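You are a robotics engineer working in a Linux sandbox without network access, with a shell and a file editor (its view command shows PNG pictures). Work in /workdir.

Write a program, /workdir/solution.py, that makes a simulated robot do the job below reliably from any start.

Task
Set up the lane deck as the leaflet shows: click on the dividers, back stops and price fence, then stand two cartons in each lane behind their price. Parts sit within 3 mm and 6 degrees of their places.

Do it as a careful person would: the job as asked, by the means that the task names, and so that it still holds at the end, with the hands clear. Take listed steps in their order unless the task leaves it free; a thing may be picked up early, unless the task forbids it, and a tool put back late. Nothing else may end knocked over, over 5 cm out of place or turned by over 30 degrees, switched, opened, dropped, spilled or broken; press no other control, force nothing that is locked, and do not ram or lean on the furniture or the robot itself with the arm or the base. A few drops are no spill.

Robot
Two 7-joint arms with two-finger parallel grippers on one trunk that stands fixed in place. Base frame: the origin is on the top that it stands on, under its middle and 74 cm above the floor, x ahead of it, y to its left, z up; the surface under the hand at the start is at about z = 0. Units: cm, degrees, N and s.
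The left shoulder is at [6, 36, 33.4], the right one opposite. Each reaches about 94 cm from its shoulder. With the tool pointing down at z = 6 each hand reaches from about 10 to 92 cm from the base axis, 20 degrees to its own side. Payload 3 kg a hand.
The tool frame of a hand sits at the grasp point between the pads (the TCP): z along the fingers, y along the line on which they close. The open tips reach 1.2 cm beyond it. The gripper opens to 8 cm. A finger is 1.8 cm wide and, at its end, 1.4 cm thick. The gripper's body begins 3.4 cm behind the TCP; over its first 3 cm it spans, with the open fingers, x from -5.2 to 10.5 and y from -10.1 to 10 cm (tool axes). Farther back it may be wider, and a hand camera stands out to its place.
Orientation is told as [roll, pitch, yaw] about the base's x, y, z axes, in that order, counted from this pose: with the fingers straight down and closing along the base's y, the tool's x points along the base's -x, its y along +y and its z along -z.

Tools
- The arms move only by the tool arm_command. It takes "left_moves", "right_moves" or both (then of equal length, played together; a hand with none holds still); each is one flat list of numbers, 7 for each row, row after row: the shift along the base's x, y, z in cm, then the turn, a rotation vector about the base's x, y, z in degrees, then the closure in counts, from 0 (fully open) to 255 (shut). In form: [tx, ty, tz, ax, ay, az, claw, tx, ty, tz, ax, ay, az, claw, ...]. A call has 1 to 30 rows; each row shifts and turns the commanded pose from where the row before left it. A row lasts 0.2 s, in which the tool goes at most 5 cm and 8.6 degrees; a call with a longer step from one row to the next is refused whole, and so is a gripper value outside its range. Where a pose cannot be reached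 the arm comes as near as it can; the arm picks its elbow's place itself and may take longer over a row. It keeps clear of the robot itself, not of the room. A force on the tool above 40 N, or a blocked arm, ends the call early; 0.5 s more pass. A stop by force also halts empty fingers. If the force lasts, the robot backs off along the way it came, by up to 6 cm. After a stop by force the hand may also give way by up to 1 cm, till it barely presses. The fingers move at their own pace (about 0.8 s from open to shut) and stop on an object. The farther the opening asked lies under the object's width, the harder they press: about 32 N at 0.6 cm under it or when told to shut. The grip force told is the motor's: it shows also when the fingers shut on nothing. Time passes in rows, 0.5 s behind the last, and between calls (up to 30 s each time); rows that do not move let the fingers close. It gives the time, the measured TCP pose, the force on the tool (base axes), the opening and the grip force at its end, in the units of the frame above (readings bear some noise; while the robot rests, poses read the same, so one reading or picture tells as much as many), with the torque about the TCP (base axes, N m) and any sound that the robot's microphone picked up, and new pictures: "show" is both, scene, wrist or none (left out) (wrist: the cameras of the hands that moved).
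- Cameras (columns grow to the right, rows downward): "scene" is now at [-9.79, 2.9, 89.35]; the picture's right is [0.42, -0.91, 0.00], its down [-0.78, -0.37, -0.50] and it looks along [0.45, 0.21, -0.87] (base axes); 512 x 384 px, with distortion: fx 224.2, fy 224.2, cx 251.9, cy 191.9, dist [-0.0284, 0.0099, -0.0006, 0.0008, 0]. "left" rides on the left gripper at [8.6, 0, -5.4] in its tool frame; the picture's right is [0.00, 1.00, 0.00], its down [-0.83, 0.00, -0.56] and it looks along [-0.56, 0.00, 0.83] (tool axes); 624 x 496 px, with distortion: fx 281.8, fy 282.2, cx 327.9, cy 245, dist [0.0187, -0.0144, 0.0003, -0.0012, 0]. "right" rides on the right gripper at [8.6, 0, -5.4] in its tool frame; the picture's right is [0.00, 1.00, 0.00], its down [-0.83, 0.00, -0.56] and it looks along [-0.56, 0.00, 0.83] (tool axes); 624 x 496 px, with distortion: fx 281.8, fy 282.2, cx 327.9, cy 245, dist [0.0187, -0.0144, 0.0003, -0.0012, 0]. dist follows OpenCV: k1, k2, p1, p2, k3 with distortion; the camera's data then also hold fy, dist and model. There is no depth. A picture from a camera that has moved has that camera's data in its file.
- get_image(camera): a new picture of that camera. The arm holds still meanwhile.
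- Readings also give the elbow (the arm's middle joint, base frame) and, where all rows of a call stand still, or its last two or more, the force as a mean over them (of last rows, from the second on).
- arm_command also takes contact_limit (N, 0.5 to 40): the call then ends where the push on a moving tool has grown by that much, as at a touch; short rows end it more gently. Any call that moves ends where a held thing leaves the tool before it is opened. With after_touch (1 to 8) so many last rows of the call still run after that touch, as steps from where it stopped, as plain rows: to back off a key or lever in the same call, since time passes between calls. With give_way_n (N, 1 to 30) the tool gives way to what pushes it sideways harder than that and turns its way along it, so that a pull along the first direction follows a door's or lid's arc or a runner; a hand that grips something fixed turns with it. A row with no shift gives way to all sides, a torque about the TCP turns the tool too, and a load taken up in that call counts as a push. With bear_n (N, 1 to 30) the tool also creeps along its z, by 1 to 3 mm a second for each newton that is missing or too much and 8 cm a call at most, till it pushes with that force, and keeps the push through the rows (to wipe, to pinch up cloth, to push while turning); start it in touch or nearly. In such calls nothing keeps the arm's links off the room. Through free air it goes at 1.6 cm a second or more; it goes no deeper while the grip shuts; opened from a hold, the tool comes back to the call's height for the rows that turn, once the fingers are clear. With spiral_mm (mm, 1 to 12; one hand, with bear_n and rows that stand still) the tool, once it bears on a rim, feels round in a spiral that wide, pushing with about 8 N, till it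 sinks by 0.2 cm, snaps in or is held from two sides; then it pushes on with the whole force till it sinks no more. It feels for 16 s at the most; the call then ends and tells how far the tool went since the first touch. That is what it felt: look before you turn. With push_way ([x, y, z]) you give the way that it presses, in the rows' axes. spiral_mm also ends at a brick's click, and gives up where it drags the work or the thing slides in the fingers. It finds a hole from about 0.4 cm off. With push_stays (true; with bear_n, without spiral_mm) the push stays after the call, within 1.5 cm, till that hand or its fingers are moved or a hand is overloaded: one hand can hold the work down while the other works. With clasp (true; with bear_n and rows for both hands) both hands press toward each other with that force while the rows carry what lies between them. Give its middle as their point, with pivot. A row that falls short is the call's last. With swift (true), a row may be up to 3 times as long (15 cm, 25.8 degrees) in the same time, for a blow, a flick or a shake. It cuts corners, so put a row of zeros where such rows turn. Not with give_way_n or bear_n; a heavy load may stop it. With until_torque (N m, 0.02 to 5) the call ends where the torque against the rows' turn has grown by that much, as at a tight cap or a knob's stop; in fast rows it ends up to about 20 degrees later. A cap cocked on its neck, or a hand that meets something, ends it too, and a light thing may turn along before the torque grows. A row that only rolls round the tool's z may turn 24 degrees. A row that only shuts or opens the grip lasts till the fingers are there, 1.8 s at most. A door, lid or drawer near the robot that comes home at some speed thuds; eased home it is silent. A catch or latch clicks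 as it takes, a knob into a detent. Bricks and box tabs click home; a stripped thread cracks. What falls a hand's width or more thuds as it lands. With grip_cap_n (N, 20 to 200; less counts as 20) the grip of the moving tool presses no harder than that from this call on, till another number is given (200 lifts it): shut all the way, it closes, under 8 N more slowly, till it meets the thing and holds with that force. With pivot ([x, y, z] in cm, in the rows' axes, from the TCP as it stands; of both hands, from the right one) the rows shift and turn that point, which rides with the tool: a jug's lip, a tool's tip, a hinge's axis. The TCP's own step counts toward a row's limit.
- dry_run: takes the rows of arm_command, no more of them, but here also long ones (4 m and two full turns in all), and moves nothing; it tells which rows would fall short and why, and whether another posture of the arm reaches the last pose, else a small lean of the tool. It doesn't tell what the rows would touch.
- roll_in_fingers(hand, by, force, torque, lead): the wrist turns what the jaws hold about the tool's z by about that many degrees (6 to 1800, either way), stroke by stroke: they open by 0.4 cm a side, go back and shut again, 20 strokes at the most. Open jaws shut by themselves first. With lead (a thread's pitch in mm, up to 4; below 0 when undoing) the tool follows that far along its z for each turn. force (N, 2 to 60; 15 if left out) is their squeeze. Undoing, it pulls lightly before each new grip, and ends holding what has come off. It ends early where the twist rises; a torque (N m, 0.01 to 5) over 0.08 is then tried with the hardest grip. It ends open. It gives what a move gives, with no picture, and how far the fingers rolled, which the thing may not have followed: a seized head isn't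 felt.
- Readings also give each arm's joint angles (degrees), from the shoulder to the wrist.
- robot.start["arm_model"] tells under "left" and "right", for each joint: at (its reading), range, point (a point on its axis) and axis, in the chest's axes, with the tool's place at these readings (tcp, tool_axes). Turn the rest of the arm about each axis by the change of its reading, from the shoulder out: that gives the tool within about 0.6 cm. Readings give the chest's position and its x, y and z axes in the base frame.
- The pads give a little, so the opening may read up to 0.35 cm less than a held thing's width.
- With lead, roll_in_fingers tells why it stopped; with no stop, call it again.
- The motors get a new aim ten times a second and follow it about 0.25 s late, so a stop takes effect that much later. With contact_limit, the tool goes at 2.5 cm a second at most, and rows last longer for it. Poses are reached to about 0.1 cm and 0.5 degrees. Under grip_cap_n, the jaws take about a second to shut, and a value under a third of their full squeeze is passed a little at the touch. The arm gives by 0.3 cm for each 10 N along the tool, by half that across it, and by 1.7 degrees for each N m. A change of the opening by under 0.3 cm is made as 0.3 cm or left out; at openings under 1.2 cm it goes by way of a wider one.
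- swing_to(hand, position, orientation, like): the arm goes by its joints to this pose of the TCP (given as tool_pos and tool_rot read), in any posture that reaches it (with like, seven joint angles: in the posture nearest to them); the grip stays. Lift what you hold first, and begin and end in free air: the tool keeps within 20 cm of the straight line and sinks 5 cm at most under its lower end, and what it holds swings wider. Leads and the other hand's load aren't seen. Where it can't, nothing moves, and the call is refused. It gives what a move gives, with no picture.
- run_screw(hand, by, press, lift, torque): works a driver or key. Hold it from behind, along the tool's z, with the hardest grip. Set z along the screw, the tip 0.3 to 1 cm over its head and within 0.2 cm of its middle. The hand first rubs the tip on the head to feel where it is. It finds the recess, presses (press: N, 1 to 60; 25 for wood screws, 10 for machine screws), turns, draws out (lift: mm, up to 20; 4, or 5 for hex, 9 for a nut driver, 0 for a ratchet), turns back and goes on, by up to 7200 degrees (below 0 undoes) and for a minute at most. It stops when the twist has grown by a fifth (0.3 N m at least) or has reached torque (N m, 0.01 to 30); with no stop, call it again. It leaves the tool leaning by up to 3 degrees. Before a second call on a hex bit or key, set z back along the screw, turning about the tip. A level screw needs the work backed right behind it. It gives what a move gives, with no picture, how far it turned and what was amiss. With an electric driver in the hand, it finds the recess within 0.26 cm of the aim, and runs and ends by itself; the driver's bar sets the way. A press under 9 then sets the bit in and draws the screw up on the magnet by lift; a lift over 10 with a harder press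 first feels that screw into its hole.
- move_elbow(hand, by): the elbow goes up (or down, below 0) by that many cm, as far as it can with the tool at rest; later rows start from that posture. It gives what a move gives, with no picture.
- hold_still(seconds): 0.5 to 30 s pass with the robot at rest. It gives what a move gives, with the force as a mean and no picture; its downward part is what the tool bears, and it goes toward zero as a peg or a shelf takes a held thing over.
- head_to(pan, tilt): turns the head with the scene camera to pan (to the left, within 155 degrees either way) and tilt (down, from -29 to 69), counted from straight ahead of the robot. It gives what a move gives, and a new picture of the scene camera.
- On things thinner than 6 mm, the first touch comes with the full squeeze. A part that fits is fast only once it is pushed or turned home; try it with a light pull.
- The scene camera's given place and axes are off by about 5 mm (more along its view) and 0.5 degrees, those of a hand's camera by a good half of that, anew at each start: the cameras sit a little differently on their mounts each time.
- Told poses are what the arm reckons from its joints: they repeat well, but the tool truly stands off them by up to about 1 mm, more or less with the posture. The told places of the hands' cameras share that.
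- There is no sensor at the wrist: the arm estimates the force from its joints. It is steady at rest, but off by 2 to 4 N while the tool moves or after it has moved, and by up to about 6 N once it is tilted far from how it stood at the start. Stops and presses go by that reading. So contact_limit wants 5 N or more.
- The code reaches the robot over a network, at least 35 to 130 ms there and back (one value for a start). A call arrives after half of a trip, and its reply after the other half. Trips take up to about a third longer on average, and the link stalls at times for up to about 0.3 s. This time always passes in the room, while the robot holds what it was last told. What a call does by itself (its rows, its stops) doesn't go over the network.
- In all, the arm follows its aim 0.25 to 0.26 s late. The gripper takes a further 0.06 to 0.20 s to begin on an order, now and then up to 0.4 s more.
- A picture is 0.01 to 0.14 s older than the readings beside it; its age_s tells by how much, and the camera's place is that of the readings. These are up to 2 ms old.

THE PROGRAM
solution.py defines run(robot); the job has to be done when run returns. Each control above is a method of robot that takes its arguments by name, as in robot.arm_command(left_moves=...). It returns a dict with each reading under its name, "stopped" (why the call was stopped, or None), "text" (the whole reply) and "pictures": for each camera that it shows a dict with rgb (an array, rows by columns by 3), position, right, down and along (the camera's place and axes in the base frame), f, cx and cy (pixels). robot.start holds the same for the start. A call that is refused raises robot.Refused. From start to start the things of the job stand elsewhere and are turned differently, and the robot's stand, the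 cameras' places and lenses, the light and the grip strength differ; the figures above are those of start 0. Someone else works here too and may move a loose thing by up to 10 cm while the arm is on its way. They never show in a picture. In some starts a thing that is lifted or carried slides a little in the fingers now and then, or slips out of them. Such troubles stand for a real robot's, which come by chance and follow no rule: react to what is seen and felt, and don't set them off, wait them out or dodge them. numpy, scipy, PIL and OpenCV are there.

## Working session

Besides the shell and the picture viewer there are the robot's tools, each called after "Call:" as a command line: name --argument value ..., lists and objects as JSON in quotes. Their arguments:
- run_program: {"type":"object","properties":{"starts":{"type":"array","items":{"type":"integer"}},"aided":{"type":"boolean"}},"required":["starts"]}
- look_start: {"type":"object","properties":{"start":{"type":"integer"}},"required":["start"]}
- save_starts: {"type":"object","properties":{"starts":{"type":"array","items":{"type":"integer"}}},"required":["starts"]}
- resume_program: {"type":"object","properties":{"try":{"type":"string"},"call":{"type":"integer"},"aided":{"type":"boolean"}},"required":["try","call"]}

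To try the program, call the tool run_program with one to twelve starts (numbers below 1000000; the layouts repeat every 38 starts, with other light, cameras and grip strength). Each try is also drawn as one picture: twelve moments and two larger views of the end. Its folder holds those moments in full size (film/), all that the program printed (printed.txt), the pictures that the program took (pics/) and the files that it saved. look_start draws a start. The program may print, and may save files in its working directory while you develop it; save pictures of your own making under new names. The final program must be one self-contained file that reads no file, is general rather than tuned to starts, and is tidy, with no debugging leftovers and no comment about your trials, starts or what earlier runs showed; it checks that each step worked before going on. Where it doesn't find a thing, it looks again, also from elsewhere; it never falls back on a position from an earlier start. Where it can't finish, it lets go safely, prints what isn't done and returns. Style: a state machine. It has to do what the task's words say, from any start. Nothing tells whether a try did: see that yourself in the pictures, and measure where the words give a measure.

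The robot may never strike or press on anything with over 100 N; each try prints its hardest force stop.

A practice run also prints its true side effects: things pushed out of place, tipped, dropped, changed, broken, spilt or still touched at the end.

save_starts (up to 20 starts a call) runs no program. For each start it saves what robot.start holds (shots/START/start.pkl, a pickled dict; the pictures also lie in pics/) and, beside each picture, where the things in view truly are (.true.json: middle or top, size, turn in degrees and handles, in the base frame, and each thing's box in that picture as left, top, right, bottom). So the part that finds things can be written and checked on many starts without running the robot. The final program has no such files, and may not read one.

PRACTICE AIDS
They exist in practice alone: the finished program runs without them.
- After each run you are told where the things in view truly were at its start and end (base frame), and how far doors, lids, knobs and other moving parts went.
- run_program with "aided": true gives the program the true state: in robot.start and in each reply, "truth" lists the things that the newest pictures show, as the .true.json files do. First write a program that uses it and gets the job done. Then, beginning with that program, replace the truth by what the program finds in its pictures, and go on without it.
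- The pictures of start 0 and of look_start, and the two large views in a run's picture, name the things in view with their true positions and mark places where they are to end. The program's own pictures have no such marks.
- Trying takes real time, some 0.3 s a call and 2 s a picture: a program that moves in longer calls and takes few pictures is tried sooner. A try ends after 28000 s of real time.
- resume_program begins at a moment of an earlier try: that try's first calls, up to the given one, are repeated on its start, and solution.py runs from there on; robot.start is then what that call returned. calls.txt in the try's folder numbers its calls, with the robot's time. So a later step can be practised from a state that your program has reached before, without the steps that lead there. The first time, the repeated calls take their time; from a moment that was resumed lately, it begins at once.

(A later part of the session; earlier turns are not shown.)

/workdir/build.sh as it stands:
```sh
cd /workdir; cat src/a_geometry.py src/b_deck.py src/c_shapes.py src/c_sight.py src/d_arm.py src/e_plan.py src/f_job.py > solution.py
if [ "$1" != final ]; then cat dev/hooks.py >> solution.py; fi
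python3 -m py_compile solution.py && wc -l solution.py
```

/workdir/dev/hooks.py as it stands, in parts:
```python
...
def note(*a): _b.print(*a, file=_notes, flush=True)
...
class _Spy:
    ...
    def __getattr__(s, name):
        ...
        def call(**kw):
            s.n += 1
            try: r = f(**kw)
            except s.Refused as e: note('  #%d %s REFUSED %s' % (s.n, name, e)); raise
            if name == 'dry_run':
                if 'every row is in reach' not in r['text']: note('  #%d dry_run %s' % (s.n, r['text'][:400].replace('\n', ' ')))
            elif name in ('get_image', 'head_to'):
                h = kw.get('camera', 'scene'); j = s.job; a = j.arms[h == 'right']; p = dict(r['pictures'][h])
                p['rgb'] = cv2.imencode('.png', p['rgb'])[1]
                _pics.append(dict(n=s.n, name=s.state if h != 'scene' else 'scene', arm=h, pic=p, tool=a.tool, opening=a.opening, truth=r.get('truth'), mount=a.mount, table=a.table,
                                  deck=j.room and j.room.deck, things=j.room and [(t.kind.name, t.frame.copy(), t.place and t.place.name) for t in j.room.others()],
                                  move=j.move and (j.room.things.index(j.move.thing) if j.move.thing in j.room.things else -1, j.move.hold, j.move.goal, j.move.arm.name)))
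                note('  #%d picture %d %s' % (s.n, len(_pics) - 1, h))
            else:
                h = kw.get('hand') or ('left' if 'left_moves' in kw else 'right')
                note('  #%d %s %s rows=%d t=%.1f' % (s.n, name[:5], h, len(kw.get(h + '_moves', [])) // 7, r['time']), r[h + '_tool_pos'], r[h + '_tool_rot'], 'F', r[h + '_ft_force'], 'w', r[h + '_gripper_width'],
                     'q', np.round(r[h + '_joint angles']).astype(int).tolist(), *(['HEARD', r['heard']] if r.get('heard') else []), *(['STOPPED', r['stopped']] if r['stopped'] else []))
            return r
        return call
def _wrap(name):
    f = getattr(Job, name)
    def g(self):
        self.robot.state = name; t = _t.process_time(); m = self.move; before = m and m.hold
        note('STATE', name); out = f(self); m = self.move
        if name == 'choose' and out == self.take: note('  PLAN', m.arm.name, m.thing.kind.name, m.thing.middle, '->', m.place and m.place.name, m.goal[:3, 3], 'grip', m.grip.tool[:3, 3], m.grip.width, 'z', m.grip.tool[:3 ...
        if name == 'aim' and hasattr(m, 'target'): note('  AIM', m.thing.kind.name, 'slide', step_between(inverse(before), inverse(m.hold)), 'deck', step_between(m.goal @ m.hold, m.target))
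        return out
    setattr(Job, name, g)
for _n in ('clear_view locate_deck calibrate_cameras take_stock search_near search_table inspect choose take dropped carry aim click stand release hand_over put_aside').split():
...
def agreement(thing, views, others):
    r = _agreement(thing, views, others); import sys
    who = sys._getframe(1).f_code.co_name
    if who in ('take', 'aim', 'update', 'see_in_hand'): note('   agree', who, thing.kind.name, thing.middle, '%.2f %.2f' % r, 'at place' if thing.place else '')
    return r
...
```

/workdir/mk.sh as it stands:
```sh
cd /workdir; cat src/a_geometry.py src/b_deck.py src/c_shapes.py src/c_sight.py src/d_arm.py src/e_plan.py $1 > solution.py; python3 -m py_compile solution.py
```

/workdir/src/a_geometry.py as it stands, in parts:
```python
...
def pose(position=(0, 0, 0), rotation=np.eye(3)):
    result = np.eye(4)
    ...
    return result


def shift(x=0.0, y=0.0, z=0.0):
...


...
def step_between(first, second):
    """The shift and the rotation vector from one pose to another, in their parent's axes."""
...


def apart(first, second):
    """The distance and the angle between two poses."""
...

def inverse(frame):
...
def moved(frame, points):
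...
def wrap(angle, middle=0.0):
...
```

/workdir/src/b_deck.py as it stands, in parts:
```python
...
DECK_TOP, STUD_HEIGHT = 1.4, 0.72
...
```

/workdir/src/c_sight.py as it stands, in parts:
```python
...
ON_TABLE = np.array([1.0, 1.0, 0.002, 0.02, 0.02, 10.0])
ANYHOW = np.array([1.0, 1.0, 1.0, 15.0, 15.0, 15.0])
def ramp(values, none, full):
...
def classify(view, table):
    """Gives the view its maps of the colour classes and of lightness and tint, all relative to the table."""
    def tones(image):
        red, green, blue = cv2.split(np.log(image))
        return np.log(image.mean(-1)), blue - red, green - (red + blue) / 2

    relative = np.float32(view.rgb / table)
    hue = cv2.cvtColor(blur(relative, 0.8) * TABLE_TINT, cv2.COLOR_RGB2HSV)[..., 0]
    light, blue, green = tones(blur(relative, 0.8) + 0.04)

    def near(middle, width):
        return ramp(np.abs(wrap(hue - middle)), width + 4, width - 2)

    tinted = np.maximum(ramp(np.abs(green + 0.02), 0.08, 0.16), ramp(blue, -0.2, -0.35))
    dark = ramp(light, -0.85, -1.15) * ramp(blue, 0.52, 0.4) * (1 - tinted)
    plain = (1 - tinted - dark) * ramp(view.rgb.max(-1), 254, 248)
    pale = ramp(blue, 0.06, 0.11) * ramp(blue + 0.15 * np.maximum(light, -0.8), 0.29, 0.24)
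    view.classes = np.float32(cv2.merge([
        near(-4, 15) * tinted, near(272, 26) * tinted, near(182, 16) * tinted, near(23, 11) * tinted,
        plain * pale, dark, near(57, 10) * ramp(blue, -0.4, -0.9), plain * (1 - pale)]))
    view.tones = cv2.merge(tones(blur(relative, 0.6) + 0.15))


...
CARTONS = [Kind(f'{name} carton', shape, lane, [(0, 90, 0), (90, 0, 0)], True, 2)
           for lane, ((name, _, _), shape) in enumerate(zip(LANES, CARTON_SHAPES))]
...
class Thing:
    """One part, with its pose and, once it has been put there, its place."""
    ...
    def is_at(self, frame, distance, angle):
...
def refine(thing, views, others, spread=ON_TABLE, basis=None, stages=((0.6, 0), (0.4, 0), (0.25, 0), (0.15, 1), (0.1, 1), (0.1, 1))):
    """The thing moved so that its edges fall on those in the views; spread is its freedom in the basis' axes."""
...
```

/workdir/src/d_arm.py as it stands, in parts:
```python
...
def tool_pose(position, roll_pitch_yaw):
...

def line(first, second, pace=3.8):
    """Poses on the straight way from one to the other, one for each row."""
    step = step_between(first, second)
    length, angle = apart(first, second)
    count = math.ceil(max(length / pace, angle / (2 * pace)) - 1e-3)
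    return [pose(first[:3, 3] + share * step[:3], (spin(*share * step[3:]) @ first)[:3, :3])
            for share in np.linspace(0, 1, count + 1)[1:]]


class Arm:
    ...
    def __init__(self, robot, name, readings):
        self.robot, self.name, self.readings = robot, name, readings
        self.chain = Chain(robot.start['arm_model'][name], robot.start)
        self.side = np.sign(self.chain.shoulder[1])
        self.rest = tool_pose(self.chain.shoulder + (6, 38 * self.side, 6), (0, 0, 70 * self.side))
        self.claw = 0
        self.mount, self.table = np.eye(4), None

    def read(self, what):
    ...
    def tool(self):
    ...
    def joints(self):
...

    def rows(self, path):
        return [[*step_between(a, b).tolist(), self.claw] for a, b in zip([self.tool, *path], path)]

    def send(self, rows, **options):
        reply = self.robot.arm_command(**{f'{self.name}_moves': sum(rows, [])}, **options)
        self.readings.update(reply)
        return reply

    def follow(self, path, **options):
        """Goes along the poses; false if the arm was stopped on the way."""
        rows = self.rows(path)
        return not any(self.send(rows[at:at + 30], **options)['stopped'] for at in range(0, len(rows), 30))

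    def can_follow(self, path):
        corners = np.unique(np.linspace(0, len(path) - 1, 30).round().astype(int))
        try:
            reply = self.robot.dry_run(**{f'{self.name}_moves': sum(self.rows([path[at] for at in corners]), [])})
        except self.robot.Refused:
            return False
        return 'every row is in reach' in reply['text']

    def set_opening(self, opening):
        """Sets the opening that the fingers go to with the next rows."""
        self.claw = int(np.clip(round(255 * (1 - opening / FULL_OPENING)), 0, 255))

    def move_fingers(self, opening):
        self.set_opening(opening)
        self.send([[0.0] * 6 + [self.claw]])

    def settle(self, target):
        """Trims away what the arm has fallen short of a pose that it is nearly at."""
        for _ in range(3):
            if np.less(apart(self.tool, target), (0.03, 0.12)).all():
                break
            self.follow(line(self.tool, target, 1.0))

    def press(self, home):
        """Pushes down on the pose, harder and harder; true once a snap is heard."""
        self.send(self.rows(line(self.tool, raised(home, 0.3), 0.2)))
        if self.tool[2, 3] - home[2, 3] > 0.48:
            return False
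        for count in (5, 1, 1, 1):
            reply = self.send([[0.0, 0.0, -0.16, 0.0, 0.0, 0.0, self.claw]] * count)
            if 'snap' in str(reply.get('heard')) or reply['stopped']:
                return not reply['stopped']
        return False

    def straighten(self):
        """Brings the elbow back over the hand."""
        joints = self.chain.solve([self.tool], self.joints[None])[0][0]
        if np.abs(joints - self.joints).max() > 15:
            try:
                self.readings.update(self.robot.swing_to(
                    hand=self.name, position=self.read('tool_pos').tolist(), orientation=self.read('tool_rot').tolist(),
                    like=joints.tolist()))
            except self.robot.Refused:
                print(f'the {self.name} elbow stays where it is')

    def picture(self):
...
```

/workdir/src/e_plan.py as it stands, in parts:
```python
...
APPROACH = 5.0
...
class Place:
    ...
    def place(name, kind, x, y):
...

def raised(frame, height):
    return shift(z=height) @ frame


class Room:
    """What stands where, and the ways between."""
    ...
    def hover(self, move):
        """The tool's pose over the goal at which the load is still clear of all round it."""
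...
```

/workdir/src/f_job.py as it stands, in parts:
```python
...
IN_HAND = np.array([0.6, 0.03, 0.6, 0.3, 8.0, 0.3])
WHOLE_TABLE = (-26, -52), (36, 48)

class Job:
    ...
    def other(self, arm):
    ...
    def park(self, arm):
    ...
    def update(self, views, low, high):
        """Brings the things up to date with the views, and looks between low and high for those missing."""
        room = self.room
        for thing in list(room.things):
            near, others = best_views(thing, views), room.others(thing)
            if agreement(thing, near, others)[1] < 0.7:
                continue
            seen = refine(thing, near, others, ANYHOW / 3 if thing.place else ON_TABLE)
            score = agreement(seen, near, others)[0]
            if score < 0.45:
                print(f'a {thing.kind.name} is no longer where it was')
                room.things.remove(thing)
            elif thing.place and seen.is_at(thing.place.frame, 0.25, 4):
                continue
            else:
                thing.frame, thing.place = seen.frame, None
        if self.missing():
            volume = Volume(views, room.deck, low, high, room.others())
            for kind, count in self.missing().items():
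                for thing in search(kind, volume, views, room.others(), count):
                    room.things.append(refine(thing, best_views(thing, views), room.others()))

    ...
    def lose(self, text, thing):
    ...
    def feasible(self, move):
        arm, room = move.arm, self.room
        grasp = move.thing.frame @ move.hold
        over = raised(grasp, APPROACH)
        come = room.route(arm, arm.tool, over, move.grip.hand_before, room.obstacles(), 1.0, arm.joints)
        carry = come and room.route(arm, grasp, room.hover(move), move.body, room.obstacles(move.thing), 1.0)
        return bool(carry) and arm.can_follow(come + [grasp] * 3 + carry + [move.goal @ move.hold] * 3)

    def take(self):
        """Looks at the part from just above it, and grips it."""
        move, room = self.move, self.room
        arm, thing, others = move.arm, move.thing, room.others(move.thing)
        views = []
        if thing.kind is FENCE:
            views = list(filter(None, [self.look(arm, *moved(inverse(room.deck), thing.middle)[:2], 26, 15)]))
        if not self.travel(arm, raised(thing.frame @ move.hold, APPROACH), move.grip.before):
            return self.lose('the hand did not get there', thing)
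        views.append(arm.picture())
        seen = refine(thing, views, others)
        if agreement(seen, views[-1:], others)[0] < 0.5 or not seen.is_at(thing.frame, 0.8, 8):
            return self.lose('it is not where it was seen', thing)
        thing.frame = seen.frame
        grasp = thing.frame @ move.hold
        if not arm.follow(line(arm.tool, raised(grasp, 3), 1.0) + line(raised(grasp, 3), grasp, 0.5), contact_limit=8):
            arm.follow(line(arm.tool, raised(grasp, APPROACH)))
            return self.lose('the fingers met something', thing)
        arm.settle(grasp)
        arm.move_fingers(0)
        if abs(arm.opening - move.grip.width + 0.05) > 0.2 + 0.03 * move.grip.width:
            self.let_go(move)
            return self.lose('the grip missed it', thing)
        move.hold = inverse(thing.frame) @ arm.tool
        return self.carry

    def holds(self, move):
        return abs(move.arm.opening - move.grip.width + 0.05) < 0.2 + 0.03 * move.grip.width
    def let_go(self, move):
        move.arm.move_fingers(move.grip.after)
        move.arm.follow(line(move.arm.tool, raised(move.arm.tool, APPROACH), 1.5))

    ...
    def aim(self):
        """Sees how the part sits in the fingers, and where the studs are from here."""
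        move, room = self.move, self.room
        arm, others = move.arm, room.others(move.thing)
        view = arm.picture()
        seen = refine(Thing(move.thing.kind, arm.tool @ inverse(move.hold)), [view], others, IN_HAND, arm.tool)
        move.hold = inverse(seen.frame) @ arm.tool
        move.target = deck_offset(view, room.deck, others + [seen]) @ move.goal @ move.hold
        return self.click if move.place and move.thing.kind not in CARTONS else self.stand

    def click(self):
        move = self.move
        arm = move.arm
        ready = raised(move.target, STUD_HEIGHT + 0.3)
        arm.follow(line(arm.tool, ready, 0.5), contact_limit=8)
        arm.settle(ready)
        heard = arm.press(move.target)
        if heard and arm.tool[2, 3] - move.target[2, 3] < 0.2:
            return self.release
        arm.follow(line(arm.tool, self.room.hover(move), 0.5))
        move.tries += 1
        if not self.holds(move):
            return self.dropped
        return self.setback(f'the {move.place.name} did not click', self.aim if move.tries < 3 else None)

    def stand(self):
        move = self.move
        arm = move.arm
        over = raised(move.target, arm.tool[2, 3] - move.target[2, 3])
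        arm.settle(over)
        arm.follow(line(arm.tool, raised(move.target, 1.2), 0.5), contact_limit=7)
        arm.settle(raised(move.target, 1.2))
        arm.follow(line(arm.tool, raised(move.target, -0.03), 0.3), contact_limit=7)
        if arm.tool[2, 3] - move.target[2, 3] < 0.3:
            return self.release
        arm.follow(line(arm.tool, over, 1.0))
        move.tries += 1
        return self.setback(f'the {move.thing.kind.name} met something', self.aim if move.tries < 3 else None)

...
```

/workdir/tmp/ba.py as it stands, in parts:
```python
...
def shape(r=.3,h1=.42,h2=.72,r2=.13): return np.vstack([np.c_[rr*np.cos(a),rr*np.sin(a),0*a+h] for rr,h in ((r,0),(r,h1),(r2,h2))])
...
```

View /workdir/tmp/m.png

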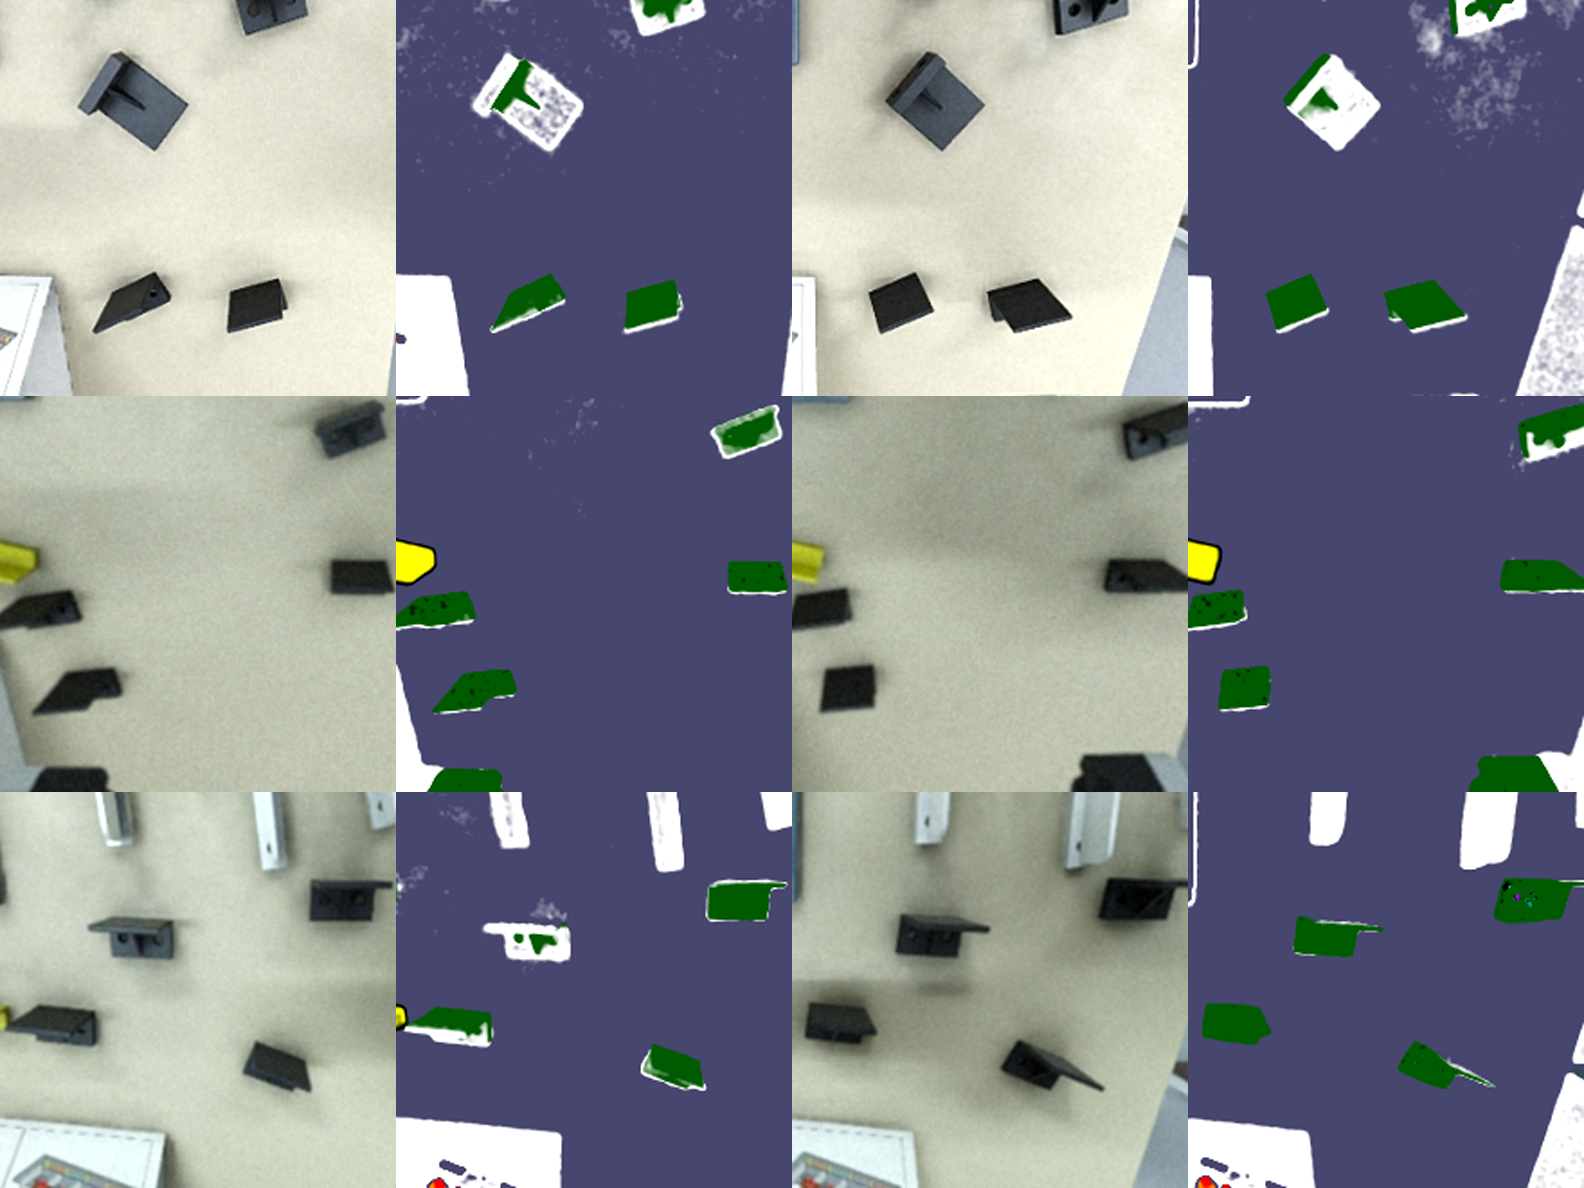

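```bash
cd /workdir && mkdir -p bak && cp -r src bak/src_01 && python3 - <<'EOF'
p='src/c_sight.py'; s=open(p).read()
a=s.index('    dark = ramp(light, -0.85'); b=s.index('    view.tones =')
s=s[:a]+'''    plain = (1 - tinted) * ramp(view.rgb.max(-1), 254, 248)
    dark = ramp(light - 2.2 * blue.clip(0, 0.27), -0.85, -1.15) * ramp(blue + 0.1 * light, 0.38, 0.3)
    pale = ramp(blue, 0.07, 0.12) * ramp(blue + 0.05 * light, 0.27, 0.22) * ramp(light, -1.1, -0.85)
    view.classes = np.float32(cv2.merge([
        near(-4, 15) * tinted, near(272, 26) * tinted, near(182, 16) * tinted, near(23, 11) * tinted,
        plain * pale, plain * dark, near(57, 10) * ramp(blue, -0.4, -0.9), plain * (1 - np.maximum(pale, dark))]))
'''+s[b:]
open(p,'w').write(s)
EOF
python3 -m tmp.t1 009
```

```text
runs/009_start0/log.pkl 18 t 2.4 6.2 1.1 0.72 0.66 0.91 0.82 0.85 0.80 0.80 0.71 0.92 0.90 0.86 0.76 0.93 0.98 0.98 0.97 0.95 0.93
runs/009_start14/log.pkl 18 t 2.3 5.3 1.0 0.85 0.80 0.93 0.59 0.77 0.72 0.76 0.75 0.87 0.81 0.78 0.80 0.74 0.91 0.94 0.89 0.87 0.84
runs/009_start18/log.pkl 18 t 2.0 5.0 0.9 0.90 0.78 0.94 0.94 0.91 0.84 0.77 0.58 0.90 0.88 0.81 0.87 0.78 0.98 0.98 0.94 0.93 0.98
runs/009_start19/log.pkl 18 t 1.8 4.5 0.9 0.88 0.75 0.86 0.53 0.88 0.78 0.80 0.67 0.89 0.90 0.72 0.77 0.78 0.95 0.94 0.91 0.91 0.89
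runs/009_start24/log.pkl 18 t 1.6 4.0 0.9 0.85 0.81 0.84 0.68 0.90 0.79 0.79 0.63 0.93 0.83 0.82 0.72 0.74 0.97 0.97 0.96 0.93 0.90
runs/009_start25/log.pkl 18 t 1.7 4.9 0.9 0.82 0.65 0.96 0.93 0.76 0.74 0.83 0.84 0.93 0.83 0.78 0.80 0.70 0.97 0.98 0.95 0.95 0.94
runs/009_start8/log.pkl 18 t 1.6 5.4 0.9 0.72 0.67 0.90 0.85 0.87 0.74 0.77 0.72 0.77 0.75 0.67 0.64 0.90 0.97 0.98 0.95 0.97 0.98
runs/009_start9/log.pkl 18 t 1.7 5.0 0.9 0.92 0.89 0.95 0.88 0.71 0.66 0.88 0.71 0.87 0.81 0.80 0.75 0.96 0.95 0.92 0.87 0.95 0.85
rose soap carton 16 [-0.03 -0.01  0.18] [0.08 0.09 0.74] [0.17 0.17 1.72]
air freshener carton 16 [-0.03 -0.03 -0.49] [0.08 0.12 0.55] [0.17 0.21 1.41]
flush block carton 16 [-0.06  0.    0.36] [0.1  0.07 0.76] [0.2  0.11 2.09]
moth ball carton 16 [-0.01 -0.01  0.19] [0.09 0.11 0.49] [0.17 0.19 1.46]
lane divider 40 [-0.01 -0.01 -0.07] [0.06 0.11 0.34] [0.15 0.19 0.63]
back stop 27 [ 0.02 -0.03 -0.57] [0.07 0.09 1.38] [0.16 0.18 2.93]
price fence 3 [-0.06 -0.07 -0.11] [0.06 0.03 0.44] [0.15 0.1  0.51]
```

```bash
cd /workdir && python3 - <<'EOF'
p='src/d_arm.py'; s=open(p).read()
s=s.replace("""        self.claw = 0
        self.mount""","""        self.aim, self.claw = self.tool, 0
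        self.mount""")
a=s.index('    def rows(self, path)'); b=s.index('    def can_follow')
s=s[:a]+'''    def rows(self, path):
        return [value for a, b in zip([self.aim, *path], path) for value in (*step_between(a, b).tolist(), self.claw)]

    def send(self, path, **options):
        reply = self.robot.arm_command(**{f'{self.name}_moves': self.rows(path)}, **options)
        self.readings.update(reply)
        self.aim = self.tool if reply['stopped'] else path[-1]
        return reply

    def follow(self, path, **options):
        """Goes along the poses through free air; false if the arm was stopped on the way."""
        for at in range(0, len(path), 30):
            if self.send(path[at:at + 30], **options)['stopped']:
                return False
            # What the arm stands off its aim is made up for in the next rows; small misses would only make it hunt.
            distance, angle = apart(self.aim, self.tool)
            self.aim = pose((self.tool if distance > 0.07 else self.aim)[:3, 3], (self.tool if angle > 0.55 else self.aim)[:3, :3])
        return True

    def go(self, target, pace=3.8, **options):
        return self.follow(line(self.aim, target, pace), **options)

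'''+s[b:]
s=s.replace("sum(self.rows([path[at] for at in corners]), [])","self.rows([path[at] for at in corners])")
a=s.index('    def move_fingers'); b=s.index('    def straighten')
s=s[:a]+'''    def move_fingers(self, opening):
        self.set_opening(opening)
        self.send([self.aim])

    def press(self, home):
        """Pushes down on the pose, harder and harder; true once a snap is heard."""
        self.send(line(self.aim, raised(home, 0.3), 0.2))
        heard = False
        if self.tool[2, 3] - home[2, 3] > 0.48:
            reply = self.send([self.aim] * 3, bear_n=20, spiral_mm=4, push_way=[0, 0, -1])
            self.aim, heard = self.tool, 'snap' in str(reply.get('heard'))
        for depth in (0.8, 0.16, 0.16, 0.16):
            if heard or self.tool[2, 3] - home[2, 3] > 0.48:
                break
            heard = 'snap' in str(self.send(line(self.aim, raised(self.aim, -depth), 0.16)).get('heard'))
        if heard:
            self.send([shift(z=self.tool[2, 3] - self.aim[2, 3]) @ self.aim])
        return heard

'''+s[b:]
s=s.replace("""                    like=joints.tolist()))
""","""                    like=joints.tolist()))
                self.aim = self.tool
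""")
s=s.replace("""def line(first, second, pace=3.8):""","""def raised(frame, height):
    return shift(z=height) @ frame


def line(first, second, pace=3.8):""")
open(p,'w').write(s)

p='src/e_plan.py'; s=open(p).read()
s=s.replace("""def raised(frame, height):
    return shift(z=height) @ frame


""","")
open(p,'w').write(s)

p='src/f_job.py'; s=open(p).read()
s=s.replace("""        arm, room = move.arm, self.room
        grasp = move.thing.frame @ move.hold
""","""        arm, room = move.arm, self.room
        self.park(self.other(arm))
        grasp = move.thing.frame @ move.hold
""")
s=s.replace("""        if not arm.follow(line(arm.tool, raised(grasp, 3), 1.0) + line(raised(grasp, 3), grasp, 0.5), contact_limit=8):
            arm.follow(line(arm.tool, raised(grasp, APPROACH)))
            return self.lose('the fingers met something', thing)
        arm.settle(grasp)
""","""        if not (arm.go(raised(grasp, 3), 1.0) and arm.go(grasp, 0.5, contact_limit=8)):
            arm.go(raised(grasp, APPROACH))
            return self.lose('the fingers met something', thing)
""")
s=s.replace("""        move.hold = inverse(thing.frame) @ arm.tool
        return self.carry""","""        move.hold = inverse(thing.frame) @ arm.tool
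        move.reference = refine(thing, [arm.picture()], others, IN_HAND, arm.tool, FINE).frame
        move.bias = inverse(move.reference) @ thing.frame
        return self.carry""")
s=s.replace("move.arm.follow(line(move.arm.tool, raised(move.arm.tool, APPROACH), 1.5))","move.arm.go(raised(move.arm.aim, APPROACH), 1.5)")
s=s.replace("""        seen = refine(Thing(move.thing.kind, arm.tool @ inverse(move.hold)), [view], others, IN_HAND, arm.tool)
        move.hold = inverse(seen.frame) @ arm.tool
""","""        seen = refine(Thing(move.thing.kind, arm.tool @ inverse(move.hold) @ inverse(move.bias)), [view], others, IN_HAND, arm.tool, FINE)
        move.hold = inverse(seen.frame @ move.bias) @ arm.tool
""")
s=s.replace("""        ready = raised(move.target, STUD_HEIGHT + 0.3)
        arm.follow(line(arm.tool, ready, 0.5), contact_limit=8)
        arm.settle(ready)
        heard""","""        arm.go(raised(move.target, STUD_HEIGHT + 0.3), 0.5, contact_limit=8)
        heard""")
s=s.replace("arm.follow(line(arm.tool, self.room.hover(move), 0.5))","arm.go(self.room.hover(move), 0.5)")
s=s.replace("""        arm.settle(over)
        arm.follow(line(arm.tool, raised(move.target, 1.2), 0.5), contact_limit=7)
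        arm.settle(raised(move.target, 1.2))
        arm.follow(line(arm.tool, raised(move.target, -0.03), 0.3), contact_limit=7)
""","""        if arm.go(over, 0.5) and arm.go(raised(move.target, 1.2), 0.5, contact_limit=7):
            arm.go(raised(move.target, -0.03), 0.3, contact_limit=7)
""")
s=s.replace("arm.follow(line(arm.tool, over, 1.0))","arm.go(over, 1.0)")
s=s.replace("WHOLE_TABLE =","FINE = ((0.15, 1), (0.1, 1), (0.1, 1))\nWHOLE_TABLE =",1)
s=s.replace("""            seen = refine(thing, near, others, ANYHOW / 3 if thing.place else ON_TABLE)
""","""            if thing.place and thing.kind not in CARTONS and agreement(thing, near, others)[0] > 0.35:
                continue
            seen = refine(thing, near, others)
""")
s=s.replace("seen.is_at(thing.place.frame, 0.25, 4)","seen.is_at(thing.place.frame, 0.35, 5)")
open(p,'w').write(s)

p='dev/hooks.py'; s=open(p).read()
s=s.replace("""                     'q', np.round(r[h + '_joint angles']).astype(int).tolist(), *(['HEARD', r['heard']] if r.get('heard') else []), *(['STOPPED', r['stopped']] if r['stopped'] else []))
""","""                     'q', np.round(r[h + '_joint angles']).astype(int).tolist(), *(['HEARD', r['heard']] if r.get('heard') else []), *(['STOPPED', r['stopped']] if r['stopped'] else []))
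                if 'spiral_mm' in kw or 'out of reach' in r['text']: note('    TEXT', ' | '.join(l for l in r['text'].split('\\n') if not l.startswith(('left_', 'right_', 'chest', 'head', 'time'))))
            m = s.job.move
            if m and r.get('truth') and s.state in ('carry', 'aim', 'click', 'stand', 'release', 'take') and name != 'dry_run':
                a = m.arm; tool = tool_pose(r[a.name + '_tool_pos'], r[a.name + '_tool_rot'])
                f = m.thing.frame if s.state in ('take', 'release') else tool @ inverse(m.hold); mid = moved(f, m.thing.kind.shape.middle)
                c = [o for o in r['truth'] if m.thing.kind.name in o['name']]
                if c and name == 'get_image':
                    o = min(c, key=lambda o: np.linalg.norm(o['centre'] - mid)); d = (o['centre'] - mid) @ tool[:3, :3]
                    note('    TRUTH', s.state, m.thing.kind.name, 'off(tool)', d, 'tilt', o['tilt'], 'yaw', o['yaw'], 'mine %.1f' % wrap(np.degrees(np.arctan2(f[1, 0], f[0, 0])) - 90), 'FAR' if np.linalg.norm(d) > .3 or o['tilt'] > 1 else '')
""")
open(p,'w').write(s)
EOF
sh build.sh
```

```text
1474 solution.py
```

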